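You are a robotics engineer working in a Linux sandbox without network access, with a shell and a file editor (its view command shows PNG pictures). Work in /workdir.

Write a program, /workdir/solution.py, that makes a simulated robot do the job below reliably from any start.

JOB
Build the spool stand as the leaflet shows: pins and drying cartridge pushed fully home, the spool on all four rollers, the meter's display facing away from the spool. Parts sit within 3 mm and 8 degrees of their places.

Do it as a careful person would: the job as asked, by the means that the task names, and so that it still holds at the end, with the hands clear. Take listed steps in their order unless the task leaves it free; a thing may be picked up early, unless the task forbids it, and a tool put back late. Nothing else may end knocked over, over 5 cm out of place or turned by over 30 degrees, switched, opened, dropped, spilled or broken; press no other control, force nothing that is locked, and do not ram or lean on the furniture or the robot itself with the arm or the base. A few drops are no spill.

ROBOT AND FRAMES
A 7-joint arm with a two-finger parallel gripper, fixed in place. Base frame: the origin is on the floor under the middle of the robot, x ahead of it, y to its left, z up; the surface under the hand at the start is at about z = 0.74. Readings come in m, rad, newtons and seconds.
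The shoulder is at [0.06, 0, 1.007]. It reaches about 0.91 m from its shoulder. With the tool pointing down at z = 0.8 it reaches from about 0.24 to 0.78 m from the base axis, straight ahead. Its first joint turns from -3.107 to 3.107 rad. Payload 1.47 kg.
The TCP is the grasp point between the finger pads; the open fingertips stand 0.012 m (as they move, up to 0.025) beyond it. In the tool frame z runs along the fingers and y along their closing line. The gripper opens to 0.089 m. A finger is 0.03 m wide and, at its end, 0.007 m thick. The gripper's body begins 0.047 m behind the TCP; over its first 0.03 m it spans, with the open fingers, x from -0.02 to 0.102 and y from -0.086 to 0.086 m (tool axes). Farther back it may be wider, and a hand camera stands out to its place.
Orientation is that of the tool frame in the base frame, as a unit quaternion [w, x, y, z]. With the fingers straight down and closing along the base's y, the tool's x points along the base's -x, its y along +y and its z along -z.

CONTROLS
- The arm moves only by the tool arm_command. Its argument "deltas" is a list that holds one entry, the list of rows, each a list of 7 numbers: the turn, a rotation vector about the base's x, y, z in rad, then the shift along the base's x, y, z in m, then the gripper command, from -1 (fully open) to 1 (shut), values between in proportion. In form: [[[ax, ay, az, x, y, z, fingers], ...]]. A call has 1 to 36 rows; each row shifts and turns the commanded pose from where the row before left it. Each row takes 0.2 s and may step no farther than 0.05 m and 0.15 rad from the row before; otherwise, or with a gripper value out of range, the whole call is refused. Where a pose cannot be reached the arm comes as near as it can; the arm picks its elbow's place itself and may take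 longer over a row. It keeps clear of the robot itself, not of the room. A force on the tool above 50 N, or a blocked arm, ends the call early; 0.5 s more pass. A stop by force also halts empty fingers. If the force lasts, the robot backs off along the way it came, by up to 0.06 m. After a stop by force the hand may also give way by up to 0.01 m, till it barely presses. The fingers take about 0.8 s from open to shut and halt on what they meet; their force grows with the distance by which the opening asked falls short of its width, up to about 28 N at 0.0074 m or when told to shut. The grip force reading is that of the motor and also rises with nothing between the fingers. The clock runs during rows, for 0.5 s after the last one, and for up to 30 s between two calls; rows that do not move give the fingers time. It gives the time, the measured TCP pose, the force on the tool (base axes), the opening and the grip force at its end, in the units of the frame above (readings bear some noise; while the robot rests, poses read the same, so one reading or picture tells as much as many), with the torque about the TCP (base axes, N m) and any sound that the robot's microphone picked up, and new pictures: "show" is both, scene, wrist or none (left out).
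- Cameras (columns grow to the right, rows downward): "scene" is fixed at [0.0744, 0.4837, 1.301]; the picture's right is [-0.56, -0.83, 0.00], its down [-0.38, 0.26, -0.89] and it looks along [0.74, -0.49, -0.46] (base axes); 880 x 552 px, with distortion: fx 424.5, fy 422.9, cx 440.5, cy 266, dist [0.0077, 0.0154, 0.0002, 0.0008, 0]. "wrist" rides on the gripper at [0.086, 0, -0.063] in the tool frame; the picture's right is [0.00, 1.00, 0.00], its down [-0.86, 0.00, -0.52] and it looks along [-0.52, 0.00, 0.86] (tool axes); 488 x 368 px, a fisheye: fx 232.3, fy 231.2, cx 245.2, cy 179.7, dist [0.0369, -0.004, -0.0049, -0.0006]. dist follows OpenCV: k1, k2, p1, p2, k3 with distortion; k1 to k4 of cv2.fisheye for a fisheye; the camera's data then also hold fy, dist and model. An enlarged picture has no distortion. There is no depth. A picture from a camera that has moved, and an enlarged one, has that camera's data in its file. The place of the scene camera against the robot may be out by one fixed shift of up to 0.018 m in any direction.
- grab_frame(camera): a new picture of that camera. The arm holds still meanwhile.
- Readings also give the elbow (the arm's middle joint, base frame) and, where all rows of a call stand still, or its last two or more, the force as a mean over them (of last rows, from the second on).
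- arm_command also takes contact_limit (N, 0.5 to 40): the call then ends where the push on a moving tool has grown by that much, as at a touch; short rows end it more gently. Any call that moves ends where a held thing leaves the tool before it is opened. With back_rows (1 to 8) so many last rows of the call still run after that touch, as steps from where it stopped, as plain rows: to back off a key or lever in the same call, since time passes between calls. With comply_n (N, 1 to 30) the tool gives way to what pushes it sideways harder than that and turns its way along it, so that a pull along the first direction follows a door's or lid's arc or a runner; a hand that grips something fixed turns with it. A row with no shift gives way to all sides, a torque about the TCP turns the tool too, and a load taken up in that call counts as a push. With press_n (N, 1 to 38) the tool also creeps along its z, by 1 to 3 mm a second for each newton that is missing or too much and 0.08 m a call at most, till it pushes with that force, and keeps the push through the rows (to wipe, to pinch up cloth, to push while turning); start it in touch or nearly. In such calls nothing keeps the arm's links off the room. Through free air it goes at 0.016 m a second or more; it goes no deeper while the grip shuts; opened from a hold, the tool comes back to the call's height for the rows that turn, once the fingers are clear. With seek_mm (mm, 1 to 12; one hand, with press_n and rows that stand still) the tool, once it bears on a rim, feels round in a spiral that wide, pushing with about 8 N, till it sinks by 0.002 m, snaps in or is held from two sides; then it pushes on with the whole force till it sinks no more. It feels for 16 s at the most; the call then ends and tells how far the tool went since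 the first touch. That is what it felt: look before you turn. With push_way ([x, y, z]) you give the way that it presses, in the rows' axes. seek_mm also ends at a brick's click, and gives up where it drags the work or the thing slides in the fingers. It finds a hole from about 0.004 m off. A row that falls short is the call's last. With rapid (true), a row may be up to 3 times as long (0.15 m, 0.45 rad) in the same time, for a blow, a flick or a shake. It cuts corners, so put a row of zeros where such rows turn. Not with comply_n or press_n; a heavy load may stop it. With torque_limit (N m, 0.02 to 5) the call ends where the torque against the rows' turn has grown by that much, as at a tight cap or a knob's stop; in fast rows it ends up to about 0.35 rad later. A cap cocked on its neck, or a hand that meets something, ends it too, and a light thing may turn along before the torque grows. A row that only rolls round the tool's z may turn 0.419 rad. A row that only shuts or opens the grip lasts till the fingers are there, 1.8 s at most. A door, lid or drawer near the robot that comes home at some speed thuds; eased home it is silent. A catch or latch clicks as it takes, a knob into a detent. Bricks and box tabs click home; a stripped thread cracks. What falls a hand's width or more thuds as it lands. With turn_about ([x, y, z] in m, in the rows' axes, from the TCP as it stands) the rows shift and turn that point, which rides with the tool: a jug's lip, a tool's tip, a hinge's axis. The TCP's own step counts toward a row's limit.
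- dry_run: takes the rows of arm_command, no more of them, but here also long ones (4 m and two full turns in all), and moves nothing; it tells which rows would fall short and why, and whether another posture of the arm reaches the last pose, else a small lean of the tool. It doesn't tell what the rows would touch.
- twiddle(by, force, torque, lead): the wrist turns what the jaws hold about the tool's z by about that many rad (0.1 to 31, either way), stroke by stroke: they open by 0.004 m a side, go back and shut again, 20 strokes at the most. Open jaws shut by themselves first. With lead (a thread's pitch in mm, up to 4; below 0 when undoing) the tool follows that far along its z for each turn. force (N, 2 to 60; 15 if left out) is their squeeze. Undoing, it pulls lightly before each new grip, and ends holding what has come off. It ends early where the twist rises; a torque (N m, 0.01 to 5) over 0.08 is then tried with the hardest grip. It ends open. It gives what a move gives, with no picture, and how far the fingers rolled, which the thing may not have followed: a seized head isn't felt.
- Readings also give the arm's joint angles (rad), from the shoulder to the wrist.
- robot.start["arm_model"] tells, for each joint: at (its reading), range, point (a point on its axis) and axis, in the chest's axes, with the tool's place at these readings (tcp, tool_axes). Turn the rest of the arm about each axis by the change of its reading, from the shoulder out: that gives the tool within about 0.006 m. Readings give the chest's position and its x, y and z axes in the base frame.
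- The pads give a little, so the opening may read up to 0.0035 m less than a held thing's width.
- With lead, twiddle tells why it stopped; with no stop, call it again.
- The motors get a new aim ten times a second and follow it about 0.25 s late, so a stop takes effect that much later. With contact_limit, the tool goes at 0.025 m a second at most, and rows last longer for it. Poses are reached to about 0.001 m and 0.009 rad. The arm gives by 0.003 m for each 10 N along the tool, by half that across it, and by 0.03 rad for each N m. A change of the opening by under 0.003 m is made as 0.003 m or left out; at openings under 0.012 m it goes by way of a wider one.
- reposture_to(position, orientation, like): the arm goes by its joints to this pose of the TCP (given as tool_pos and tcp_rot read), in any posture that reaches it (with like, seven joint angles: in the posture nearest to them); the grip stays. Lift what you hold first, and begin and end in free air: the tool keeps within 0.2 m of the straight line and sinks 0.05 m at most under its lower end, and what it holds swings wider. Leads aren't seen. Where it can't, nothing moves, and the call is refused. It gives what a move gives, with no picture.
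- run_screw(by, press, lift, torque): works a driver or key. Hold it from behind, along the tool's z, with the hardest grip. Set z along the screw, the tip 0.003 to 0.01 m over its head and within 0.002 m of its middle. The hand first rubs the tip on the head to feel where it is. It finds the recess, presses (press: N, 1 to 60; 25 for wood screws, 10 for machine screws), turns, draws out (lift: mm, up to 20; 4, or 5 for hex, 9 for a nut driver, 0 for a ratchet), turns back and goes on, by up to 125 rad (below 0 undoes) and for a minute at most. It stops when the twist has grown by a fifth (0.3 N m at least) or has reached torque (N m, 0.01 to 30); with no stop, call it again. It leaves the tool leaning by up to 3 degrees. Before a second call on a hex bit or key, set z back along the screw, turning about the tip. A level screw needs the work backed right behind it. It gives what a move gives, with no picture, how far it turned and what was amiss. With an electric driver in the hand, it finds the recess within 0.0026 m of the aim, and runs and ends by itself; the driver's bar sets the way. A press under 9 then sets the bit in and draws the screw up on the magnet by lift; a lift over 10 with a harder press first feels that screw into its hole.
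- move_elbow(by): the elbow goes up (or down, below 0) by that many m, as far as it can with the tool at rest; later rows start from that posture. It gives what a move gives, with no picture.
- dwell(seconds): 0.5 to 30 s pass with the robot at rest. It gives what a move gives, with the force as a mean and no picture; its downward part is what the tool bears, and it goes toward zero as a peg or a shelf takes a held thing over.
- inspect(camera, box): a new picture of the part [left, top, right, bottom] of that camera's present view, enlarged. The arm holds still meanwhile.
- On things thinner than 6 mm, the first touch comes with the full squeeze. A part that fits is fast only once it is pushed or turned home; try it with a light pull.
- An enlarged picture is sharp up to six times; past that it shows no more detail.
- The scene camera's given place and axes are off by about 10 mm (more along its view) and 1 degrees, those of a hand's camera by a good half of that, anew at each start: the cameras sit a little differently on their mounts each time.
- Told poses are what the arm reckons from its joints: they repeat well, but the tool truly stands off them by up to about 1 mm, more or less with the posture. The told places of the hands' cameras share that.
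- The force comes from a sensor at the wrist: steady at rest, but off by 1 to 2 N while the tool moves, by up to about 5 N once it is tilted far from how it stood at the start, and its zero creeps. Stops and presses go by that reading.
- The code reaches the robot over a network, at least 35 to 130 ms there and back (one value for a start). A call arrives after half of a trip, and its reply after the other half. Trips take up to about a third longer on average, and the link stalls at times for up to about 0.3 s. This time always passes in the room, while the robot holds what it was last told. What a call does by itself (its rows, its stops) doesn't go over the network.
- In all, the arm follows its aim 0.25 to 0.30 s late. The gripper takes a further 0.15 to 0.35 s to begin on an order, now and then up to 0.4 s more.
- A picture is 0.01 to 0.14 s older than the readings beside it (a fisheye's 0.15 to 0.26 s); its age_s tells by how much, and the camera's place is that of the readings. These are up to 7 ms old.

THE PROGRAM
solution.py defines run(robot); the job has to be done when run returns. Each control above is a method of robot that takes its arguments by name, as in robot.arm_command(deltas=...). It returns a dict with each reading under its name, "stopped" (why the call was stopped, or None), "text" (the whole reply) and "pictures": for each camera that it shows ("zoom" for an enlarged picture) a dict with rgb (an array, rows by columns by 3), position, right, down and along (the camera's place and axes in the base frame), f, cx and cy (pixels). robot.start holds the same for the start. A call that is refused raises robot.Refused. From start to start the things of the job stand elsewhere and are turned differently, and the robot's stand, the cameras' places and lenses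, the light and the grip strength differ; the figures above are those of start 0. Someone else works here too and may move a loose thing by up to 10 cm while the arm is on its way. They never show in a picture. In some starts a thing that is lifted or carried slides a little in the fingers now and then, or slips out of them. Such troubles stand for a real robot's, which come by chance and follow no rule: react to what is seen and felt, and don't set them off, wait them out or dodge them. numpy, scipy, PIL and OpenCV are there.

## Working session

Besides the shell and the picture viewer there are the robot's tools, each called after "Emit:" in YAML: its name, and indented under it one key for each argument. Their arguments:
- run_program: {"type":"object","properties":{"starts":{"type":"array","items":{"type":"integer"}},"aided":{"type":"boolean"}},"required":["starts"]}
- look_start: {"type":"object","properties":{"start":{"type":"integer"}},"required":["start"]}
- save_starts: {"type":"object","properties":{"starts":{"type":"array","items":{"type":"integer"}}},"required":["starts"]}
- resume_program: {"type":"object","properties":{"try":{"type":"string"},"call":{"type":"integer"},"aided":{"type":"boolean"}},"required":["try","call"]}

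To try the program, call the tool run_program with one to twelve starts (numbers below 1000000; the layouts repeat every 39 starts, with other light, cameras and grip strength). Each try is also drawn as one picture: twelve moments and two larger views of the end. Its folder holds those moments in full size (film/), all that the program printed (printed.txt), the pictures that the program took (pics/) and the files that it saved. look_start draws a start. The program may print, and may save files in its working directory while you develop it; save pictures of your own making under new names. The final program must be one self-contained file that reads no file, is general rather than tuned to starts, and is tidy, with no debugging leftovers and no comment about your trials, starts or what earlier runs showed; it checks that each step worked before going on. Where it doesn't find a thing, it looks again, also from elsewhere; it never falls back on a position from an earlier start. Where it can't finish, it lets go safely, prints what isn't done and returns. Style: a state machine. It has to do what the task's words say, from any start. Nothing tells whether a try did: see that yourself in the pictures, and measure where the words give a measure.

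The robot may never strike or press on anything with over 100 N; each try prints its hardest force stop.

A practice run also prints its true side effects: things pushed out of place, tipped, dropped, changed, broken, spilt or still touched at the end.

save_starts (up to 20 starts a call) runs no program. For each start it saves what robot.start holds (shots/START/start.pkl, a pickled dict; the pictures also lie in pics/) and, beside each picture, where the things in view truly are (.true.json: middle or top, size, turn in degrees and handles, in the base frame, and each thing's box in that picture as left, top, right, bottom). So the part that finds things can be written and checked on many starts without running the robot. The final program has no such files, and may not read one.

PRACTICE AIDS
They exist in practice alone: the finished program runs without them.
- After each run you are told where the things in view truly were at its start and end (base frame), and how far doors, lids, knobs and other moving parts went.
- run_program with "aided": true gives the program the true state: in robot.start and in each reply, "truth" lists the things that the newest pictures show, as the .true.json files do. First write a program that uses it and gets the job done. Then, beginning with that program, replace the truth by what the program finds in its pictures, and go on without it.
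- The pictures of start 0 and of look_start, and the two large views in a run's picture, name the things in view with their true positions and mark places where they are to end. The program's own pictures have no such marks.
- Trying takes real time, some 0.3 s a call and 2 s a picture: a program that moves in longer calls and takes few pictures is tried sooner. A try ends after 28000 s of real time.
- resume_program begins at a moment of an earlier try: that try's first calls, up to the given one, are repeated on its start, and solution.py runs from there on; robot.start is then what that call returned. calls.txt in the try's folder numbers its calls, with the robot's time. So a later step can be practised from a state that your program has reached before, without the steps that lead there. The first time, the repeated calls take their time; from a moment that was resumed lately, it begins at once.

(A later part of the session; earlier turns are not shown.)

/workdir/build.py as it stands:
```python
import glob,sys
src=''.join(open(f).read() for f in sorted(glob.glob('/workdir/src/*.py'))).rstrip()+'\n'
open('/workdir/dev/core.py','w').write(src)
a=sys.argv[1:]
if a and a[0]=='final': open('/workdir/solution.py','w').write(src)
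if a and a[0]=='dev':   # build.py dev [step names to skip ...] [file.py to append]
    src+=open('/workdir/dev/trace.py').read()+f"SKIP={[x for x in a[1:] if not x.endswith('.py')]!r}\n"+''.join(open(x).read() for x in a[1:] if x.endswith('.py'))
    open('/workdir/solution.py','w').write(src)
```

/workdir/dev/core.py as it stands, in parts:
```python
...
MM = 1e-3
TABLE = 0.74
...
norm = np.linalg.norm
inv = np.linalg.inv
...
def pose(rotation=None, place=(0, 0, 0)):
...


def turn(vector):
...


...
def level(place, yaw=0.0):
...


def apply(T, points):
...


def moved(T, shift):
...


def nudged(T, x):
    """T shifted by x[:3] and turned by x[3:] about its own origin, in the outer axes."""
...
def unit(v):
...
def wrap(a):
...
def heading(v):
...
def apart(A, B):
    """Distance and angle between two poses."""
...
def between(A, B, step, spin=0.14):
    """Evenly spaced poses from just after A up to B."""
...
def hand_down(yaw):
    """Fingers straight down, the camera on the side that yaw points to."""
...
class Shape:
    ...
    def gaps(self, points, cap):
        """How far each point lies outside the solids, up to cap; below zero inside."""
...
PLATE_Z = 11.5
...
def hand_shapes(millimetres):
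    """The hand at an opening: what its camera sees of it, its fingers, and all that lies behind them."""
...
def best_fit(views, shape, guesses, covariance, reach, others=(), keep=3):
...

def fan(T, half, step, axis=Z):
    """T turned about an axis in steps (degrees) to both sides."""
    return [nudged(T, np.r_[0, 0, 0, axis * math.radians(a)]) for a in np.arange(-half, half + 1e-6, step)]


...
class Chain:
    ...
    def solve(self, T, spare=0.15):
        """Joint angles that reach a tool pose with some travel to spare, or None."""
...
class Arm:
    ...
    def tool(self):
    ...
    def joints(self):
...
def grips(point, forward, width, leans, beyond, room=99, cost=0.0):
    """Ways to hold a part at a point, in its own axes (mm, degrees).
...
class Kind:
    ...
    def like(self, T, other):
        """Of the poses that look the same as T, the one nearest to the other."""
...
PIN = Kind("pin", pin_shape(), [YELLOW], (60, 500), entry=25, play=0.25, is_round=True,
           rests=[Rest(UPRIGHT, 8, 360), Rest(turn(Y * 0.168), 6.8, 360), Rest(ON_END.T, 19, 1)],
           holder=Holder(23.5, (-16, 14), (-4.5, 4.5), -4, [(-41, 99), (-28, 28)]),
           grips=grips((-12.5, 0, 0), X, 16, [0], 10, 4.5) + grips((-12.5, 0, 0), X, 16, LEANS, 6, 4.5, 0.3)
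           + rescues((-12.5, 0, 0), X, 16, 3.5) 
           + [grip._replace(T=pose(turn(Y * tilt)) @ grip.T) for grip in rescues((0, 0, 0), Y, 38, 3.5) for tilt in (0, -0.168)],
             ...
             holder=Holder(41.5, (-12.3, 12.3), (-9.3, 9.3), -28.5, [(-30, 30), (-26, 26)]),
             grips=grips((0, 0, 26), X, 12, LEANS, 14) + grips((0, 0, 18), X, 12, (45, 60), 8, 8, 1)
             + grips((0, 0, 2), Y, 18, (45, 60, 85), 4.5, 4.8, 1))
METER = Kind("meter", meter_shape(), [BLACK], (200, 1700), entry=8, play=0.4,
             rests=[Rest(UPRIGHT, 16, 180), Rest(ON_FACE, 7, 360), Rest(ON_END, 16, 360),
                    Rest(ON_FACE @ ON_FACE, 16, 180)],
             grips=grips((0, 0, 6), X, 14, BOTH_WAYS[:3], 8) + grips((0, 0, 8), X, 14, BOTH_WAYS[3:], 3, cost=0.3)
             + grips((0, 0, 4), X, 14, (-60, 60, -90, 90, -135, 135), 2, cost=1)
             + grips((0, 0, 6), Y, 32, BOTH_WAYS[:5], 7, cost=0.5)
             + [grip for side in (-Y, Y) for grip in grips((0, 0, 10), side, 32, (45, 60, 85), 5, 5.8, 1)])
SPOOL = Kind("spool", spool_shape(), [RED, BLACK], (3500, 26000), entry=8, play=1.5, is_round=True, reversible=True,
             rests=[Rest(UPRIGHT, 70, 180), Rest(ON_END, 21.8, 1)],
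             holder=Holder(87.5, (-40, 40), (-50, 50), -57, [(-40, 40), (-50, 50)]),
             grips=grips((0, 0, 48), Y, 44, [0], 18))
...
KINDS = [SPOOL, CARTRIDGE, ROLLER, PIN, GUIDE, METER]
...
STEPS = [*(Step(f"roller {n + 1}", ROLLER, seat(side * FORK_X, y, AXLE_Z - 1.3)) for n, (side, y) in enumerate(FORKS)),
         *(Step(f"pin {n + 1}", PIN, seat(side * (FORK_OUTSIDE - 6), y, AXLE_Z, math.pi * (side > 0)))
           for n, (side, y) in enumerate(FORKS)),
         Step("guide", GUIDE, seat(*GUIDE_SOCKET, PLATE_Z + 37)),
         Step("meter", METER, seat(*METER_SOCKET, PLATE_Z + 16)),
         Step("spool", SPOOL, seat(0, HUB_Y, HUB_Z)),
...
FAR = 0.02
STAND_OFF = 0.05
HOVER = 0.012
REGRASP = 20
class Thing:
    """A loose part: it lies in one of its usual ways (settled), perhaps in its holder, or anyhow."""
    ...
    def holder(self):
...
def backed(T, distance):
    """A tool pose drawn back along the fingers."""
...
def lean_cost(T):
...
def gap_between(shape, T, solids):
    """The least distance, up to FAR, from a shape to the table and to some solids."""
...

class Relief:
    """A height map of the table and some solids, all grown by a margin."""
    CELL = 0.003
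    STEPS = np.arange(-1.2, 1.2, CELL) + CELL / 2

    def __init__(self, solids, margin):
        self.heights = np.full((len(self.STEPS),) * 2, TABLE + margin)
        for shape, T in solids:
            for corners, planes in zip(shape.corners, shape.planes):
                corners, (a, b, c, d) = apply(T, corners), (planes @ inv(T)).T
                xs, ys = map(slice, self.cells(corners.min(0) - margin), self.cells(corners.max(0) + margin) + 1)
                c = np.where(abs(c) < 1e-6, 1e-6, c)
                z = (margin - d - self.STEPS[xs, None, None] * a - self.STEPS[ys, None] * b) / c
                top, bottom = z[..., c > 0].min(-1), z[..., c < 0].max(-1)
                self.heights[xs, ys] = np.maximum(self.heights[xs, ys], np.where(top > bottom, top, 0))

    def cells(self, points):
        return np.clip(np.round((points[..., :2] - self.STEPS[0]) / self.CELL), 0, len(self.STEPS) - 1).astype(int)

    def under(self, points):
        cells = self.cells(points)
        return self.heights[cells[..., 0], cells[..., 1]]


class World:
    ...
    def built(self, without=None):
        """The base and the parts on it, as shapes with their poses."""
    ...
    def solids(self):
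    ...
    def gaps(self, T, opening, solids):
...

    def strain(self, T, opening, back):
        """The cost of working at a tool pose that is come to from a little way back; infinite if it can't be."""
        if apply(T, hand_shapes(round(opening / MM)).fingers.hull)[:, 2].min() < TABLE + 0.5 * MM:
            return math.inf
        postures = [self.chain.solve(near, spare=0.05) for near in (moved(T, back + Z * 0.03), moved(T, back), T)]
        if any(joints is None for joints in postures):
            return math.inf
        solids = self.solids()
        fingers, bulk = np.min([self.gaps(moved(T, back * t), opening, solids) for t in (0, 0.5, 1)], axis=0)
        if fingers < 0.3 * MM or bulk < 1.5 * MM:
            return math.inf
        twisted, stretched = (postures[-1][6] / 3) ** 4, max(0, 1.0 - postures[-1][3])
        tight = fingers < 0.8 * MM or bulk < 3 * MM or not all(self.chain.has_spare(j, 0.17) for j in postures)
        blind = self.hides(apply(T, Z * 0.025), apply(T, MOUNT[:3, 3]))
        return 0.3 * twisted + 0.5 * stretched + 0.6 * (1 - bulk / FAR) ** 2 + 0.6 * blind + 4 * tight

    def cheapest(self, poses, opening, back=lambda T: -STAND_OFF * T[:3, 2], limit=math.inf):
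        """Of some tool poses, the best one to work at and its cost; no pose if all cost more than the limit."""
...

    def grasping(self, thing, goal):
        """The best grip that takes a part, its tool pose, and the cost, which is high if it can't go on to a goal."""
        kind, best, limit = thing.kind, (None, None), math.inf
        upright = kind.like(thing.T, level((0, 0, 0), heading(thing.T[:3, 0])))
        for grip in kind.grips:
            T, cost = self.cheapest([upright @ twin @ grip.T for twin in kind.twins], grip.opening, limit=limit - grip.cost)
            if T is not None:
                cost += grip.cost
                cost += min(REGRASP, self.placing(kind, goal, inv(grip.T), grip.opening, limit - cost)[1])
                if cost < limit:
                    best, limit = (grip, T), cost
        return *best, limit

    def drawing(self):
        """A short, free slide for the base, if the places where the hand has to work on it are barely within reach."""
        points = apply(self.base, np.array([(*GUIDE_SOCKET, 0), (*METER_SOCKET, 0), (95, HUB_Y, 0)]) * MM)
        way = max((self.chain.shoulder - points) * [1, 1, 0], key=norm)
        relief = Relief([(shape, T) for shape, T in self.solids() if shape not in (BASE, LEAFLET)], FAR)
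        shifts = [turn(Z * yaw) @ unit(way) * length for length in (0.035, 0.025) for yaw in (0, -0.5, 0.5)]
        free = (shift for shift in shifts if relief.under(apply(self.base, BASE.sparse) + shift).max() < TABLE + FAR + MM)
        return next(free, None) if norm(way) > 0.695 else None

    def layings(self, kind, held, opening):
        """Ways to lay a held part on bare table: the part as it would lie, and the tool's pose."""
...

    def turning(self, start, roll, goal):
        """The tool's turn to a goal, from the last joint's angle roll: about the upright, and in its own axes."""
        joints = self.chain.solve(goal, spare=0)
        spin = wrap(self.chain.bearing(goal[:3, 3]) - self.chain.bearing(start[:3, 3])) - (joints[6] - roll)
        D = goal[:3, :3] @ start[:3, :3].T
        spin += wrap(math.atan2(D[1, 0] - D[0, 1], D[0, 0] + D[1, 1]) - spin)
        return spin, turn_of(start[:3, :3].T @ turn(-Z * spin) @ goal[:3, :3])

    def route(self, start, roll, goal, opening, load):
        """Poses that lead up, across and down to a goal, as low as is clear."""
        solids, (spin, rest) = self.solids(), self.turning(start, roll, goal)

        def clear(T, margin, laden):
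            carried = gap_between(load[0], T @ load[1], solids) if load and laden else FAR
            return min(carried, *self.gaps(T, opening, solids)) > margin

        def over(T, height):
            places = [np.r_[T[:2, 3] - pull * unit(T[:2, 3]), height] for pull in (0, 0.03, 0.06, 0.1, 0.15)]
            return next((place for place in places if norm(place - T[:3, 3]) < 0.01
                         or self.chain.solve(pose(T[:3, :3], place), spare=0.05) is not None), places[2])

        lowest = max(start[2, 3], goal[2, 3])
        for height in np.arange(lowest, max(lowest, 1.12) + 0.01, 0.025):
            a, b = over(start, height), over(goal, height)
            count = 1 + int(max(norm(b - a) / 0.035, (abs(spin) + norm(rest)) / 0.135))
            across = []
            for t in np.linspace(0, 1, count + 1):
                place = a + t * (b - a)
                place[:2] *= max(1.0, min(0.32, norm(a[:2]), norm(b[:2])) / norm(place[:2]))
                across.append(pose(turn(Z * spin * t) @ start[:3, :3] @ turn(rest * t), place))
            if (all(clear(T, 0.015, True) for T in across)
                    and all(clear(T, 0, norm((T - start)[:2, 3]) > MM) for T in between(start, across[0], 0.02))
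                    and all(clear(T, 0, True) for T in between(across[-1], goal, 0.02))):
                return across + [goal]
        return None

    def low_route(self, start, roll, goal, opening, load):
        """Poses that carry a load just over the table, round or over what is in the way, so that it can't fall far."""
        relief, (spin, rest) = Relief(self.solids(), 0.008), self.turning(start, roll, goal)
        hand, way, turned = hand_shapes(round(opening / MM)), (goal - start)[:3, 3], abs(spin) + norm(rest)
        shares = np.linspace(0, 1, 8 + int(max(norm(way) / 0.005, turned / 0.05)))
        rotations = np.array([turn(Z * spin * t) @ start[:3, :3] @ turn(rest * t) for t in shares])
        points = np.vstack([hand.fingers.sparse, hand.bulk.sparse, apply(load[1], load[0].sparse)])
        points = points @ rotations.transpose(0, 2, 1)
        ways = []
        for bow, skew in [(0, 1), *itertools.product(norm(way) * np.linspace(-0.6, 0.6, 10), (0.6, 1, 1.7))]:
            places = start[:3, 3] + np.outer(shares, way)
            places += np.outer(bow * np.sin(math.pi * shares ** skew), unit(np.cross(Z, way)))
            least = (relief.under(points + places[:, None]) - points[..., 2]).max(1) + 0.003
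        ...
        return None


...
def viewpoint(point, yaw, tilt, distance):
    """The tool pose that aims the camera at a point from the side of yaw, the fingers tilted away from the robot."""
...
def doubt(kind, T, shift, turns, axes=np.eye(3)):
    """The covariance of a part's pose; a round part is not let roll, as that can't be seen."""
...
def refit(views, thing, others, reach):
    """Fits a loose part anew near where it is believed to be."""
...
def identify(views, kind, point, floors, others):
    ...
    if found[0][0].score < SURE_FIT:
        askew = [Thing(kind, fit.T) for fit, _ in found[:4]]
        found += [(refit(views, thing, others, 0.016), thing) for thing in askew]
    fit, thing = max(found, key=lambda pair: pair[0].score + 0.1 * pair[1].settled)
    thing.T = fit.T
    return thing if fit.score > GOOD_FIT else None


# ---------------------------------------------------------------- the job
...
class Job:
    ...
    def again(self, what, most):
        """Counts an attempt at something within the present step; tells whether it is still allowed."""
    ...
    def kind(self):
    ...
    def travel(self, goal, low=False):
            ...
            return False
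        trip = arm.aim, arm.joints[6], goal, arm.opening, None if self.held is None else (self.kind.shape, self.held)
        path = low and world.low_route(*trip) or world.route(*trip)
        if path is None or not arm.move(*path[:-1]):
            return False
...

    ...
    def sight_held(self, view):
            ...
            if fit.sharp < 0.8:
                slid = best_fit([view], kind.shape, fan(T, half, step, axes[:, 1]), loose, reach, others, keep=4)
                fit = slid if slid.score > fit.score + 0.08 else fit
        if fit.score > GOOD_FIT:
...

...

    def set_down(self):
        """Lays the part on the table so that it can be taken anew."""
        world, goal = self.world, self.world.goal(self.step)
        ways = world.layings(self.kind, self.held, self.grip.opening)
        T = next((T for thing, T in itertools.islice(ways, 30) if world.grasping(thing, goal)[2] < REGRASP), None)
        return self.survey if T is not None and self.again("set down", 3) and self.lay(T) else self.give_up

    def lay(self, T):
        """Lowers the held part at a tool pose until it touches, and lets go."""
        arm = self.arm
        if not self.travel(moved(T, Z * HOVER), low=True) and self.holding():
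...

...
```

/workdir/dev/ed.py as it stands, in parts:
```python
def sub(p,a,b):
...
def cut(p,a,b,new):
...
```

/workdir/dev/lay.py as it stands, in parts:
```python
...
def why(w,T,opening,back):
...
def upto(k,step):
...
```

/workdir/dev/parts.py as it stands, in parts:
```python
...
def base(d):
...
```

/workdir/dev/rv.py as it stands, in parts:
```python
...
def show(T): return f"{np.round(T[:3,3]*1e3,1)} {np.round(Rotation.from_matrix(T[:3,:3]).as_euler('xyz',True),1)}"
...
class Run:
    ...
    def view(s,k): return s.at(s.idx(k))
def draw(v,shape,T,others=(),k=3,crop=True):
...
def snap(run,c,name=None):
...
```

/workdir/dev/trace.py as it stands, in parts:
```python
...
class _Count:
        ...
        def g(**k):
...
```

```bash
cd /workdir
cat dev/ed.py; PYTHONPATH=dev python3 - <<'E'
from ed import *
sub(C,'''def fan(T, half, step, axis=Z):
    """T turned about an axis in steps (degrees) to both sides."""
    return [nudged(T, np.r_[0, 0, 0, axis * math.radians(a)]) for a in np.arange(-half, half + 1e-6, step)]
''','''def fan(T, half, step, axis=Z, pivot=np.zeros(3)):
    """T turned in steps (degrees) to both sides, about an axis that passes its origin at an offset."""
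    turns = np.radians(np.arange(-half, half + 1e-6, step))[:, None] * axis
    return [nudged(T, np.r_[pivot - turn(by) @ pivot, by]) for by in turns]
''')
sub(H,'''                slid = best_fit([view], kind.shape, fan(T, half, step, axes[:, 1]), loose, reach, others, keep=4)
''','''                guesses = fan(T, half, step, axes[:, 1], (view.tool - T)[:3, 3])
                slid = best_fit([view], kind.shape, guesses, loose, reach, others, keep=4)
''')
sub(G,'''        askew = [Thing(kind, fit.T) for fit, _ in found[:4]]
        found += [(refit(views, thing, others, 0.016), thing) for thing in askew]
    fit, thing = max(found, key=lambda pair: pair[0].score + 0.1 * pair[1].settled)
    thing.T = fit.T
''','''        askew = [Thing(kind, fit.T) for fit, _ in found[:4]]
        found += [(refit(views, thing, others, 0.016), thing) for thing in askew]
    fit, thing = max(found, key=lambda pair: pair[0].score + 0.1 * pair[1].settled)
    thing.T = fit.T
    if kind.holder and not thing.settled:
        thing.stored = abs(fit.T[2, 3] - TABLE - kind.stored.height * MM) < 0.005 and abs(fit.T[2, 0]) < 0.1
''')
E
python3 build.py dev; cd dev; cat > t16.py <<'E'
from rv import *
for run,c,i in(('027_start0',289,168),('027_start22',331,180)):
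    w,s=snap(run,c,'carry'); v=Run(run).view(i); kind=SPOOL; T=v.tool@s['held']; axes=v.tool[:3,:3]; others=w.built()
    loose = doubt(kind, T, [6, 0.5, 6], [1.5, 8, 1.5], axes)
    for half, step, reach in ((4, 2, 0.004), (48, 6, 0.02),(48,3,.004)):
        f=best_fit([v],kind.shape,fan(T, half, step, axes[:, 1], (v.tool - T)[:3, 3]),loose,reach,others,keep=4)
        print(show(inv(v.tool)@f.T),f.score,f.sharp,f.match)
    cv2.imwrite('b.png',draw(v,kind.shape,f.T,others,2)[...,::-1])
E
python3 t16.py
```

```text
def sub(p,a,b):
    p='/workdir/'+p; s=open(p).read(); assert a in s,(p,a); open(p,'w').write(s.replace(a,b))
def cut(p,a,b,new):
    p='/workdir/'+p; s=open(p).read(); i=s.index(a); j=s.index(b,i) if b else len(s); open(p,'w').write(s[:i]+new+s[j:])
A,B,C,D,E,F,G,H=['src/'+n+'.py' for n in 'a_geometry b_shapes c_vision d_arm e_parts f_world g_eyes h_job'.split()]
[ 0.1 -0.1 61. ] [176.   -0.5 -90.3] 0.6689464839460088 0.49588059078879443 0.428034976585246
[ 7.4 -0.1 45.4] [162.    0.2 -90.5] 1.1573778507015442 0.8087630774484621 0.9596346760197711
[ 6.2 -0.1 53.3] [168.   -0.5 -90.5] 0.8451423369500446 0.48185807772322903 0.6209318201879088
[ 4.6 -0.  52.2] [-164.   -0.  -90.] 0.9101587444414445 0.5100868868639671 0.4433409583265792
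[ 9.7  0.1 49.2] [-172.     0.6  -89.8] 1.1299364388050457 0.819831279919903 0.8308795550883589
[ 9.7  0.  49.2] [-172.     0.6  -89.8] 1.1326627172500268 0.8228495437206313 0.8276584201645419
```

```bash
cd /workdir; PYTHONPATH=dev python3 - <<'E'
from ed import *
cut(F,'    def grasping(self','    def drawing(self','''    def grasping(self, thing, goal):
        """The best grip that takes a part, its tool pose, and the cost.

        The cost counts a REGRASP if the grip can't go on to the goal, and two if it can't even set the part upright.
        """
        kind, best, limit = thing.kind, (None, None), math.inf
        upright = kind.like(thing.T, level((0, 0, 0), heading(thing.T[:3, 0])))
        for grip in kind.grips:
            poses = [upright @ twin @ grip.T for twin in kind.twins]
            T, cost = self.cheapest(poses, grip.opening, limit=limit - grip.cost)
            if T is not None:
                cost += grip.cost
                placing = self.placing(kind, goal, inv(grip.T), grip.opening, limit - cost)[1]
                cost += min(placing, REGRASP + lean_cost(grip.T), 2 * REGRASP)
                if cost < limit:
                    best, limit = (grip, T), cost
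        return *best, limit

''')
cut(H,'    def set_down(self','    def lay(self','''    def set_down(self):
        """Lays the part on the table in a way that lets it be taken better."""
        world, goal = self.world, self.world.goal(self.step)
        best, least = None, 2 * REGRASP
        for thing, T in itertools.islice(world.layings(self.kind, self.held, self.grip.opening), 40):
            if least >= REGRASP and (cost := world.grasping(thing, goal)[2]) < least:
                best, least = T, cost
        return self.survey if best is not None and self.again("set down", 4) and self.lay(best) else self.give_up

''')
E
python3 build.py dev; cd dev; cat > mc.py <<'E'
import sys,time; sys.path.insert(0,'/workdir/dev')
from lay import *
kind,N={k.name:k for k in KINDS}[sys.argv[1]],int(sys.argv[2]); nr=int(sys.argv[3]) if len(sys.argv)>3 else 9; span=float(sys.argv[4]) if len(sys.argv)>4 else 1
def scene(seed):
    rng=np.random.default_rng(seed)
    while 1:
        k=rng.integers(39); steps=[s for s in STEPS if s.kind is kind]; step=steps[rng.integers(len(steps))]
        try: w=upto(k,step)
        except IndexError: continue
        p=np.r_[rng.uniform(-.1,.1),rng.uniform(-.14,.14),0]*span; on=abs(p[0])<.055 and abs(p[1])<.095
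        ri=rng.integers(min(len(kind.rests),nr)); r=kind.rests[ri]
        T=level(apply(w.base,p)+Z*(r.height+PLATE_Z*on)*MM,rng.uniform(0,6.3))@pose(r.rotation)
        if gap_between(kind.shape,moved(T,Z*.001),w.solids())>0: return w,step,Thing(kind,T,True),(int(ri),'on' if on else 'off'),(seed,int(k),int(ri),np.round(p[:2]*1e3).astype(int).tolist(),round(math.degrees(wrap(heading(T[:3,0])-heading(w.base[:3,0])))))
def one(seed):
    w,step,th,key,info=scene(seed); t0=time.time()
    for n in range(5):
        w.loose.append(th); g,_,c=w.grasping(th,w.goal(step)); w.loose.remove(th)
        if g is None: out='none'; break
        if c<REGRASP: out=str(n); break
        best,least=None,2*REGRASP
        for thing,T in itertools.islice(w.layings(kind,inv(g.T),g.opening),40):
            if least>=REGRASP and (c:=w.grasping(thing,w.goal(step))[2])<least: best,least=thing,c
        th=best; out='stuck'
        if best is None: break
    return (*key,out),time.time()-t0,info
if __name__=='__main__':
    from multiprocessing import Pool
    R=Pool(2).map(one,range(N),1); print(sorted(Counter(r[0] for r in R).items()),'mean %.1f max %.1f s'%(np.mean([r[1] for r in R]),max(r[1] for r in R))); print([(r[0][2],*r[2]) for r in R if r[0][2] in('none','stuck')][:16])
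E
export OMP_NUM_THREADS=1; timeout 280 python3 mc.py guide 40 9 1.5;  timeout 280 python3 mc.py meter 40 9 1.5
```

```text
[((0, 'off', '0'), 10), ((0, 'on', '0'), 5), ((1, 'off', '0'), 3), ((1, 'off', '1'), 5), ((1, 'off', '2'), 3), ((1, 'off', 'none'), 3), ((2, 'off', '0'), 4), ((2, 'off', '1'), 2), ((2, 'off', 'none'), 4), ((2, 'on', 'none'), 1)] mean 0.8 max 7.1 s
[('none', 4, 17, 1, [-37, 127], 127), ('none', 6, 26, 2, [-113, -188], -158), ('none', 14, 5, 2, [-42, 85], -97), ('none', 15, 36, 2, [95, -65], -123), ('none', 17, 28, 2, [-102, 24], -82), ('none', 22, 30, 1, [-90, -173], 23), ('none', 23, 1, 2, [42, -156], -173), ('none', 26, 33, 1, [-80, -182], 57)]
[((0, 'off', '0'), 6), ((0, 'off', '1'), 2), ((0, 'off', 'none'), 1), ((0, 'on', '1'), 1), ((1, 'off', 'none'), 2), ((1, 'off', 'stuck'), 7), ((1, 'on', 'none'), 1), ((2, 'off', '1'), 5), ((2, 'off', '2'), 7), ((2, 'off', 'none'), 3), ((2, 'on', '1'), 1), ((3, 'off', 'none'), 4)] mean 5.9 max 37.2 s
[('none', 0, 33, 2, [-69, -193], 166), ('none', 1, 18, 2, [135, -149], -153), ('none', 2, 32, 1, [-60, 132], 86), ('none', 4, 17, 2, [-37, 127], 127), ('none', 5, 26, 3, [92, 6], -2), ('stuck', 8, 28, 1, [146, -76], 70), ('stuck', 12, 23, 1, [134, -130], -2), ('none', 17, 28, 3, [-102, 24], -82), ('stuck', 18, 30, 1, [-113, -78], 53), ('stuck', 19, 22, 1, [128, -95], -57), ('stuck', 20, 34, 1, [-12, -159], 73), ('stuck', 22, 0, 1, [146, 148], 35), ('none', 24, 14, 1, [-28, 31], 43), ('none', 26, 33, 1, [-80, -182], 57), ('none', 28, 25, 3, [115, 112], -124), ('none', 30, 4, 0, [-21, -171], 13)]
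```

```bash
cd /workdir/dev; cat > t14.py <<'E'
from lay import *
kind=METER
step=[s for s in STEPS if s.kind is kind][0]
w=upto(0,step)
for ri in (1,3):
  r=kind.rests[ri]; print(ri)
  for g in kind.grips:
    if g.opening>g.width+.01:
        o=[why(w,T:=level((.42,.3,TABLE+r.height*MM),math.radians(yaw))@pose(r.rotation)@g.T,g.opening,-STAND_OFF*T[:3,2]) for yaw in range(0,360,60)]
        if o[0]!='lean': print('  ',round(g.width*1e3),np.round(g.T[:3,2],2),np.round(g.T[:3,0],2),o)
E
python3 t14.py
```

```text
1
   32 [-0.   -0.5  -0.87] [ 0.    0.87 -0.5 ] ['tip-8.9', 'tip-8.9', 'tip-8.9', 'tip-8.9', 'tip-8.9', 'tip-8.9']
   32 [-0.   -0.5  -0.87] [-0.   -0.87  0.5 ] ['tip-8.9', 'tip-8.9', 'tip-8.9', 'tip-8.9', 'tip-8.9', 'tip-8.9']
   32 [-0.   -0.71 -0.71] [ 0.   -0.71  0.71] ['f3.1/b-6.7', 'f3.1/b-16.3', 'f3.1/b-6.7', 'f3.1/b-6.7', 'f3.1/b-6.7', 'ik']
   32 [-0.   -0.71 -0.71] [-0.    0.71 -0.71] ['f3.1/b20.0', 'f3.1/b-68.0', 'ik', 'f3.1/b20.0', 'f3.1/b20.0', 'f3.1/b20.0']
   32 [-0.   -0.87 -0.5 ] [ 0.   -0.5   0.87] ['f2.9/b18.0', 'f2.9/b-21.3', 'f2.9/b20.0', 'f2.9/b20.0', 'f2.9/b20.0', 'f2.9/b20.0']
   32 [-0.   -0.87 -0.5 ] [-0.    0.5  -0.87] ['f2.9/b20.0', 'f2.9/b-21.3', 'ik', 'f2.9/b20.0', 'f2.9/b20.0', 'f2.9/b20.0']
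   32 [-0.   -1.   -0.09] [ 0.   -0.09  1.  ] ['f2.2/b20.0', 'f2.2/b4.2', 'f2.2/b20.0', 'f2.2/b20.0', 'f2.2/b20.0', 'f2.2/b20.0']
   32 [-0.   -1.   -0.09] [-0.    0.09 -1.  ] ['f2.2/b20.0', 'f2.2/b20.0', 'f2.2/b20.0', 'f2.2/b20.0', 'f2.2/b20.0', 'f2.2/b20.0']
3
   14 [-0.71  0.    0.71] [-0.71 -0.   -0.71] ['tip0.4', 'tip0.4', 'tip0.4', 'tip0.4', 'tip0.4', 'tip0.4']
   14 [-0.71  0.    0.71] [0.71 0.   0.71] ['tip0.4', 'tip0.4', 'tip0.4', 'tip0.4', 'tip0.4', 'tip0.4']
   14 [0.71 0.   0.71] [-0.71  0.    0.71] ['tip0.4', 'tip0.4', 'tip0.4', 'tip0.4', 'tip0.4', 'tip0.4']
   14 [0.71 0.   0.71] [ 0.71 -0.   -0.71] ['tip0.4', 'tip0.4', 'tip0.4', 'tip0.4', 'tip0.4', 'tip0.4']
```

```bash
cd /workdir/dev; cat > t14.py <<'E'
import sys; sys.argv=['','meter','1','9','1.5']
from mc import *
w,step,th,key,info=scene(22)
w.loose.append(th); g,_,c=w.grasping(th,w.goal(step)); w.loose.remove(th); print(c,g.T[:3,2],g.T[:3,0])
for thing,T in itertools.islice(w.layings(kind,inv(g.T),g.opening),12):
    g2,_,c=w.grasping(thing,w.goal(step)); print(show(thing.T),c)
E
python3 t14.py; sed -n 1,14p ../src/a_geometry.py
```

```text
25.747478720254826 [-0.   -0.87 -0.5 ] [-0.    0.5  -0.87]
[520.  40. 747.] [90.  0.  0.] 25.721826397833077
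[520.  40. 747.] [90.  0. 45.] 25.60160450036154
[520.  40. 747.] [  90.    0. -135.] 25.237678098008168
[520.  40. 747.] [ 90.   0. -90.] 25.479870208940397
[580.  40. 747.] [90.  0.  0.] 25.621533443500283
[580.  40. 747.] [90.  0. 45.] 25.659674939024796
[580.  40. 747.] [  90.    0. -135.] 25.65104452334677
[580.  40. 747.] [ 90.   0. -90.] 25.787443269077215
[580.  40. 747.] [ 90.   0. -45.] 25.669700866648565
[490. 130. 747.] [90.  0.  0.] 25.228496658283426
[490. 130. 747.] [  90.    0. -135.] 25.278726659106532
[490. 130. 747.] [ 90.   0. -90.] 25.316506842187863
"""Builds the spool stand of the leaflet: rollers, pins, guide, meter, spool, cartridge."""
import functools
import itertools
import math
from collections import Counter, namedtuple

import cv2
import numpy as np
from scipy.optimize import least_squares
from scipy.spatial import ConvexHull
from scipy.spatial.transform import Rotation

MM = 1e-3
TABLE = 0.74
```

```bash
cd /workdir; PYTHONPATH=dev python3 - <<'E'
from ed import *
sub(F,'''                cost += min(placing, REGRASP + lean_cost(grip.T), 2 * REGRASP)
''','''                cost += min(placing, REGRASP + min(standing_cost(kind, grip), REGRASP))
''')
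sub(F,'''class Relief:''','''def standing_cost(kind, grip):
    """The cost of setting a part upright on the bare table with a grip."""
    T = pose(kind.rests[0].rotation, Z * (TABLE + kind.rests[0].height * MM)) @ grip.T
    return lean_cost(T) if min(gap_between(shape, T, []) for shape in hand_shapes(40)) > MM else math.inf


class Relief:''')
sub(E,"grips((0, 0, 18), X, 12, (45, 60), 8, 8, 1)","grips((0, 0, 18), X, 12, (45, 60, 90), 8, 8, 1)")
sub(E,"grips((0, 0, 4), X, 14, (-60, 60, -90, 90, -135, 135), 2, cost=1)","grips((0, 0, 2), X, 14, (-60, 60, -90, 90, -135, 135, -150, 150), 2, cost=1)")
E
python3 build.py dev; cd dev; python3 - <<'E'
s=open('mc.py').read()
a=s.index('        p=np.r_[rng'); b=s.index('        ri=rng')
s=s[:a]+'''        src=[t for t in world(k).loose if t.kind is kind]; a=src[rng.integers(len(src))].T[:3,3]; b=w.goal(step)[:3,3]
        p=apply(inv(w.base),a+rng.uniform(.1,1)*(b-a)+rng.normal(0,.025*span,3))*[1,1,0]; on=abs(p[0])<.055 and abs(p[1])<.095
'''+s[b:]
open('mc.py','w').write(s)
E
export OMP_NUM_THREADS=1; timeout 280 python3 mc.py guide 80;  timeout 280 python3 mc.py meter 80
```

```text
[((0, 'off', '0'), 26), ((0, 'on', '0'), 2), ((1, 'off', '0'), 3), ((1, 'off', '1'), 8), ((1, 'off', '2'), 3), ((1, 'off', 'none'), 4), ((1, 'on', 'none'), 3), ((2, 'off', '0'), 12), ((2, 'off', '1'), 8), ((2, 'off', '2'), 3), ((2, 'off', 'none'), 2), ((2, 'on', '0'), 1), ((2, 'on', '1'), 1), ((2, 'on', 'none'), 4)] mean 0.8 max 8.3 s
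[('none', 5, 22, 1, [-61, -294], 6), ('none', 10, 16, 2, [44, -52], 153), ('none', 13, 23, 1, [-179, -278], -133), ('none', 14, 5, 2, [-212, -271], 151), ('none', 32, 30, 2, [-13, 37], -17), ('none', 49, 1, 1, [-39, 89], 151), ('none', 53, 29, 2, [-45, 72], -131), ('none', 60, 8, 2, [-44, -59], 42), ('none', 61, 16, 1, [55, -66], 31), ('none', 69, 9, 2, [107, -328], -128), ('none', 70, 25, 1, [-145, -105], 29), ('none', 76, 10, 1, [30, -48], 92), ('none', 78, 13, 1, [250, 55], 144)]
[((0, 'off', '0'), 15), ((0, 'off', '1'), 1), ((1, 'off', 'none'), 2), ((1, 'off', 'stuck'), 14), ((1, 'on', 'none'), 1), ((1, 'on', 'stuck'), 1), ((2, 'off', '1'), 11), ((2, 'off', '2'), 9), ((2, 'on', '2'), 1), ((2, 'on', 'none'), 1), ((3, 'off', '1'), 4), ((3, 'off', '2'), 7), ((3, 'off', 'none'), 3), ((3, 'off', 'stuck'), 5), ((3, 'on', 'none'), 4), ((3, 'on', 'stuck'), 1)] mean 3.6 max 14.0 s
[('none', 1, 18, 2, [-7, -47], 18), ('stuck', 2, 32, 1, [78, -160], -44), ('none', 4, 28, 3, [73, 72], -79), ('none', 5, 26, 3, [-4, -58], 33), ('none', 8, 22, 1, [-21, -207], 14), ('stuck', 10, 30, 3, [-148, 117], -164), ('stuck', 14, 5, 3, [-81, -265], 151), ('stuck', 20, 34, 1, [-62, -176], -90), ('stuck', 21, 9, 1, [118, -173], -145), ('stuck', 22, 13, 1, [296, -53], 91), ('stuck', 24, 14, 1, [-85, 4], 66), ('stuck', 26, 33, 1, [47, 33], -2), ('none', 28, 25, 3, [8, -53], -17), ('stuck', 33, 34, 1, [-43, -142], 14), ('none', 34, 4, 3, [43, -47], 44), ('none', 35, 19, 3, [92, 108], -68)]
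```

```bash
cd /workdir/dev; cat > t14.py <<'E'
import sys; sys.argv=['','meter','1']
from mc import *
w,step,th,key,info=scene(22)
w.loose.append(th); g,_,c=w.grasping(th,w.goal(step)); w.loose.remove(th); print(c,g.T[:3,2],g.T[:3,0])
for thing,T in itertools.islice(w.layings(kind,inv(g.T),g.opening),3):
    g2,_,c=w.grasping(thing,w.goal(step)); print(show(thing.T),c)
w.loose=[];w.empty_holders=[];w.seated={};w.base=None;w.leaflet=None
for r in (.45,.55,.65):
  print([why(w,level((r,0,.756),math.radians(y))@g.T,g.opening,Z*.05) for y in range(0,360,30)])
E
python3 t14.py
```

```text
41.02946938778824 [-0.   -1.   -0.09] [ 0.   -0.09  1.  ]
[340. 280. 747.] [90.  0.  0.] 41.02838253137527
[340. 280. 747.] [90.  0. 45.] 41.03796765067785
[340. 280. 747.] [90.  0. 90.] 41.02587559109134
['lean', 'lean', 'lean', 'lean', 'lean', 'lean', 'lean', 'lean', 'lean', 'lean', 'lean', 'lean']
['lean', 'lean', 'lean', 'lean', 'lean', 'lean', 'lean', 'lean', 'lean', 'lean', 'lean', 'lean']
['lean', 'lean', 'lean', 'lean', 'lean', 'lean', 'lean', 'lean', 'lean', 'lean', 'lean', 'lean']
```

```bash
cd /workdir/dev; cat > t14.py <<'E'
from lay import *
w=world(0); w.loose=[];w.empty_holders=[];w.seated={};w.base=None;w.leaflet=None
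for g in METER.grips:
  if g.width>.02 and g.opening>.04 and -.8<g.T[2,2]<-.2 and g.T[1,2]<0:
    T=level((.5,0,.756))@g.T
    print(g.T[:3,2],g.T[:3,0],g.T[:3,3]*1e3,[round(apply(T,s.hull)[:,2].min()*1e3-740,1) for s in hand_shapes(44)],[round(apply(T,c)[:,2].min()*1e3-740) for c in hand_shapes(44).bulk.corners])
    for r in (.45,.55,.65):
      print([why(w,level((r,0,.756),math.radians(y))@g.T,g.opening,Z*.05) for y in range(0,360,45)])
E
python3 t14.py
```

```text
[-0.   -0.71 -0.71] [ 0.   -0.71  0.71] [ 0.   23.05 14.96] [np.float64(4.0), np.float64(4.0), np.float64(28.3)] [49, 28, 51, 28, 51, 129, 119, 48, 80]
['f4.0/b20.0', 'f4.0/b20.0', 'ik', 'f4.0/b20.0', 'f4.0/b20.0', 'f4.0/b20.0', 'ik', 'f4.0/b20.0']
['f4.0/b20.0', 'f4.0/b20.0', 'f4.0/b20.0', 'f4.0/b20.0', 'f4.0/b20.0', 'f4.0/b20.0', 'ik', 'f4.0/b20.0']
['f4.0/b20.0', 'f4.0/b20.0', 'f4.0/b20.0', 'f4.0/b20.0', 'f4.0/b20.0', 'ik', 'ik', 'ik']
[-0.   -0.71 -0.71] [-0.    0.71 -0.71] [ 0.   23.05 14.96] [np.float64(4.0), np.float64(4.0), np.float64(-5.8)] [49, 28, 51, 28, 51, -6, 17, 103, 80]
['f4.0/b-5.8', 'f4.0/b-5.8', 'ik', 'f4.0/b-5.8', 'f4.0/b-5.8', 'f4.0/b-5.8', 'f4.0/b-5.8', 'f4.0/b-5.8']
['f4.0/b-5.8', 'f4.0/b-5.8', 'ik', 'f4.0/b-5.8', 'f4.0/b-5.8', 'f4.0/b-5.8', 'f4.0/b-5.8', 'f4.0/b-5.8']
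['f4.0/b-5.8', 'f4.0/b-5.8', 'ik', 'f4.0/b-5.8', 'f4.0/b-5.8', 'ik', 'ik', 'ik']
[-0.   -0.87 -0.5 ] [ 0.   -0.5   0.87] [ 0.   23.68  8.66] [np.float64(-0.1), np.float64(-0.1), np.float64(15.1)] [30, 17, 36, 17, 36, 119, 94, 15, 15]
['tip-0.1', 'tip-0.1', 'tip-0.1', 'tip-0.1', 'tip-0.1', 'tip-0.1', 'tip-0.1', 'tip-0.1']
['tip-0.1', 'tip-0.1', 'tip-0.1', 'tip-0.1', 'tip-0.1', 'tip-0.1', 'tip-0.1', 'tip-0.1']
['tip-0.1', 'tip-0.1', 'tip-0.1', 'tip-0.1', 'tip-0.1', 'tip-0.1', 'tip-0.1', 'tip-0.1']
[-0.   -0.87 -0.5 ] [-0.    0.5  -0.87] [ 0.   23.68  8.66] [np.float64(-0.1), np.float64(-0.1), np.float64(-38.7)] [30, 17, 36, 17, 36, -39, -20, 83, 15]
['tip-0.1', 'tip-0.1', 'tip-0.1', 'tip-0.1', 'tip-0.1', 'tip-0.1', 'tip-0.1', 'tip-0.1']
['tip-0.1', 'tip-0.1', 'tip-0.1', 'tip-0.1', 'tip-0.1', 'tip-0.1', 'tip-0.1', 'tip-0.1']
['tip-0.1', 'tip-0.1', 'tip-0.1', 'tip-0.1', 'tip-0.1', 'tip-0.1', 'tip-0.1', 'tip-0.1']
```

```bash
cd /workdir; PYTHONPATH=dev python3 - <<'E'
from ed import *
sub(E,"grips((0, 0, 10), side, 32, (45, 60, 85), 5, 5.8, 1)","grips((0, 0, 13), side, 32, (38, 45, 60, 85), 5, 5.8, 1)")
E
python3 build.py dev; cd dev; export OMP_NUM_THREADS=1;  timeout 280 python3 mc.py meter 80; timeout 250 python3 mc.py cartridge 60
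```

```text
[((0, 'off', '0'), 16), ((1, 'off', '1'), 8), ((1, 'off', '2'), 5), ((1, 'off', 'none'), 3), ((1, 'on', '1'), 1), ((1, 'on', 'none'), 1), ((2, 'off', '1'), 11), ((2, 'off', '2'), 9), ((2, 'on', '2'), 1), ((2, 'on', 'none'), 1), ((3, 'off', '1'), 4), ((3, 'off', '2'), 7), ((3, 'off', 'none'), 3), ((3, 'off', 'stuck'), 5), ((3, 'on', 'none'), 4), ((3, 'on', 'stuck'), 1)] mean 3.2 max 13.1 s
[('none', 1, 18, 2, [-7, -47], 18), ('none', 4, 28, 3, [73, 72], -79), ('none', 5, 26, 3, [-4, -58], 33), ('none', 8, 22, 1, [-21, -207], 14), ('stuck', 10, 30, 3, [-148, 117], -164), ('stuck', 14, 5, 3, [-81, -265], 151), ('none', 24, 14, 1, [-85, 4], 66), ('none', 28, 25, 3, [8, -53], -17), ('none', 34, 4, 3, [43, -47], 44), ('none', 35, 19, 3, [92, 108], -68), ('stuck', 46, 19, 3, [118, 183], 113), ('none', 50, 7, 1, [84, 32], 1), ('stuck', 51, 14, 3, [-107, -34], -62), ('stuck', 55, 37, 3, [34, -43], -37), ('none', 64, 18, 3, [-18, 32], 66), ('none', 68, 18, 1, [-2, -51], 115)]
[((0, 'off', '0'), 33), ((0, 'off', 'none'), 1), ((1, 'off', '0'), 24), ((1, 'off', '1'), 2)] mean 2.1 max 14.1 s
[('none', 59, 33, 0, [-88, 52], 83)]
```

```bash
cd /workdir; PYTHONPATH=dev python3 - <<'E'
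from ed import *
sub(F,'''    def strain(self''','''    def clearance(self, T, opening, load):
        """The least gap that the hand leaves at a pose, with a load (a shape and its pose in the hand) if given."""
        solids = self.solids()
        return min(*self.gaps(T, opening, solids), gap_between(load[0], T @ load[1], solids) if load else FAR)

    def strain(self''')
sub(F,'''        solids, (spin, rest) = self.solids(), self.turning(start, roll, goal)

        def clear(T, margin, laden):
            carried = gap_between(load[0], T @ load[1], solids) if load and laden else FAR
            return min(carried, *self.gaps(T, opening, solids)) > margin
''','''        spin, rest = self.turning(start, roll, goal)

        def clear(T, margin, laden):
            return self.clearance(T, opening, laden and load) > margin
''')
sub(F,'''    def low_route(self''','''    def detour(self, start, goal, opening, load):
        """Poses that lead to a goal by any free way, found by growing branches from both ends to random poses."""
        lifted = between(start, moved(start, Z * 0.03), 0.015)
        margin = np.clip(min(self.clearance(T, opening, load) for T in (lifted[-1], goal)) - MM, 2 * MM, 0.01)
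        trees, random = ([lifted], [[goal]]), np.random.default_rng(0)

        def free(T):
            return self.chain.solve(T, spare=0.05) is not None and self.clearance(T, opening, load) > margin

        def grow(tree, target):
            path = min(tree, key=lambda path: np.dot(apart(path[-1], target), [1, 0.1]))
            tree.append(path + list(itertools.takewhile(free, between(path[-1], target, 0.015))))
            return tree[-1][-1]

        for n in range(200):
            place = (start + random.random() * (goal - start))[:3, 3] + random.normal([0, 0, 0.08], 0.07)
            lean = turn(unit(np.cross(place, Z)) * random.uniform(0, 0.6))
            end = grow(trees[n % 2], pose(lean @ hand_down(random.uniform(-math.pi, math.pi)), place))
            if max(apart(grow(trees[1 - n % 2], end), end)) < MM:
                return trees[0][-1] + trees[1][-1][::-1]
        return None

    def low_route(self''')
sub(H,'''        trip = arm.aim, arm.joints[6], goal, arm.opening, None if self.held is None else (self.kind.shape, self.held)
        path = low and world.low_route(*trip) or world.route(*trip)
''','''        roll, trip = arm.joints[6], (arm.aim, goal, arm.opening, self.held is not None and (self.kind.shape, self.held))
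        path = low and world.low_route(*trip, roll) or world.route(*trip, roll) or world.detour(*trip)
''')
sub(F,"def route(self, start, roll, goal, opening, load)","def route(self, start, goal, opening, load, roll)")
sub(F,"def low_route(self, start, roll, goal, opening, load)","def low_route(self, start, goal, opening, load, roll)")
sub(F,"def turning(self, start, roll, goal)","def turning(self, start, goal, roll)")
sub(F,"self.turning(start, roll, goal)","self.turning(start, goal, roll)")
E
python3 build.py dev; cd dev; cat > plan_all.py <<'E'
from lay import *
import time
def plan(k):
    w=world(k); out=[]; t0=time.time(); rng=np.random.default_rng(k+SEED)
    if (d:=w.drawing()) is not None: w.base=moved(w.base,d)
    w.base=nudged(w.base,np.r_[rng.normal(0,.004,2),0,0,0,rng.normal(0,.04)])
    here=viewpoint(unit(w.base[:3,3]*[1,1,0])*.47+Z*TABLE,heading(w.base[:3,3]),.54,.46)
    def go(a,b,o,load,low):
        roll=w.chain.solve(a,0)[6]; trip=(a,b,o,load)
        return '' if (low and w.low_route(*trip,roll)) else ('r' if low else '') if w.route(*trip,roll) else 'd' if w.detour(*trip) else 'X'
    for step in STEPS:
        goal=w.goal(step); kind=step.kind; things=[t for t in w.loose if t.kind is kind]
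        if not things: out.append('?'); w.seated[step.name]=step.seat; continue
        g,T,c,th=min([(*w.grasping(t,goal),t) for t in things],key=lambda p:p[2]+apart(p[3].T,goal)[0])
        s='%.1f'%c if c>1.5 else '.'
        if g is not None:
            s+=go(here,backed(T,STAND_OFF),g.opening,None,False).upper()
            w.loose.remove(th); w.empty_holders+=th.holder(); held=inv(g.T); home=w.placing(kind,goal,held,g.opening)[0]
            if home is not None:
                way=goal[:3,0] if kind.pushed else -Z
                s+=go(T,moved(home,-way*(kind.entry+HOVER)),g.width,(kind.shape,held),True); here=backed(home,STAND_OFF)
                if kind.pushed:
                    o=kind.squeezes[0].width+.009; Q,c=w.cheapest([goal@q.T for q in kind.squeezes],o); w.seated[step.name]=step.seat
                    s+='!sq' if Q is None else go(here,backed(Q,STAND_OFF),o,None,False).replace('d','sqd')
        out.append(s); w.seated[step.name]=step.seat
    if any(o!='.' for o in out[:10]) or any(c.isalpha() for o in out for c in o): print(k,' '.join(out),'%.0fs'%(time.time()-t0),flush=True)
SEED=int(sys.argv[2]) if len(sys.argv)>2 else 0
if __name__=='__main__':
    from multiprocessing import Pool
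    Pool(2).map(plan,eval(sys.argv[1]) if len(sys.argv)>1 else range(39),1)
E
OMP_NUM_THREADS=1 timeout 560 python3 plan_all.py
```

```text
8 . . . . . . . . 2.0 . . . 5s
13 . . . . . . 3.5 . . . . . 13s
19 . . . . . . . . . 4.1 . . 7s
22 . . . . . . . . . . . .d 6s
21 . . . . . . 20.3 . . . . . 36s
28 . . . . 2.1 . . . . . . . 6s
36 . . . . . . . . . 25.6 . 2.3 5s
37 . . . . . . .!sq .!sq . 4.1 . .!sq 6s
```

```bash
cd /workdir/dev; cat > t14.py <<'E'
from lay import *
for k in (21,13,37):
    w=world(k); rng=np.random.default_rng(k); print(k,w.drawing(),show(w.base))
    w.base=nudged(w.base,np.r_[rng.normal(0,.004,2),0,0,0,rng.normal(0,.04)])
    for s in STEPS[:6]: w.seated[s.name]=s.seat
    s=STEPS[6]; goal=w.goal(s); print(show(goal),norm((goal[:3,3]-w.chain.shoulder)[:2]))
    for g in PIN.grips[:4]:
        print([why(w,T,g.opening,-goal[:3,0]*.037) for tw in PIN.twins if lean_cost(T:=goal@tw@g.T)<.5])
E
python3 t14.py; python3 top.py "[21,13,37]"
```

```text
21 None [370. 461. 740.] [  0.   0. -50.]
[408.2 527.  783.5] [  0.    0.  -54.1] 0.6316863580521137
['f4.5/b-10.0', 'f4.4/b-10.0', 'f3.1/b-4.1', 'ik', 'f4.9/b-5.2']
['f4.7/b-19.5', 'f3.8/b-20.3', 'f3.1/b-19.8', 'ik', 'f4.9/b-19.2']
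['f5.6/b-8.3', 'f4.9/b-7.9', 'f4.2/b-1.4', 'ik', 'f5.5/b-5.2']
['f5.6/b-19.5', 'f4.0/b-20.4', 'f4.2/b-20.4', 'ik', 'f5.5/b-19.6']
13 None [508. 400. 740.] [  0.   0. -54.]
[549.7 449.1 783.5] [  0.    0.  -51.8] 0.6644399241804344
['f5.6/b-0.4', 'f4.4/b-5.3', 'f3.5/b-5.3', 'ik', 'ik']
['f5.6/b-15.8', 'f4.4/b-18.3', 'f3.5/b-20.1', 'ik', 'ik']
['f5.6/b2.8', 'f5.4/b-4.4', 'f4.2/b-5.2', 'ik', 'ik']
['f5.6/b-13.5', 'f5.4/b-17.9', 'f4.2/b-20.2', 'ik', 'ik']
37 None [529. 476. 740.] [  0.   0. -51.]
[569.3 534.2 783.5] [  0.   0. -54.] 0.7382339706486517
['ik', 'f4.4/b12.7', 'f3.5/b12.3', 'ik', 'ik']
['ik', 'f4.4/b-9.3', 'f3.5/b-15.9', 'ik', 'ik']
['ik', 'f5.4/b16.0', 'f4.2/b15.9', 'ik', 'ik']
['ik', 'f5.4/b-7.3', 'f4.2/b-16.0', 'ik', 'ik']
{'roller holder': [0.14, 0.11, 0.022], 'guide holder': [0.06, 0.11, 0.013], 'cartridge rest': [0.054, 0.052, 0.016]}
```

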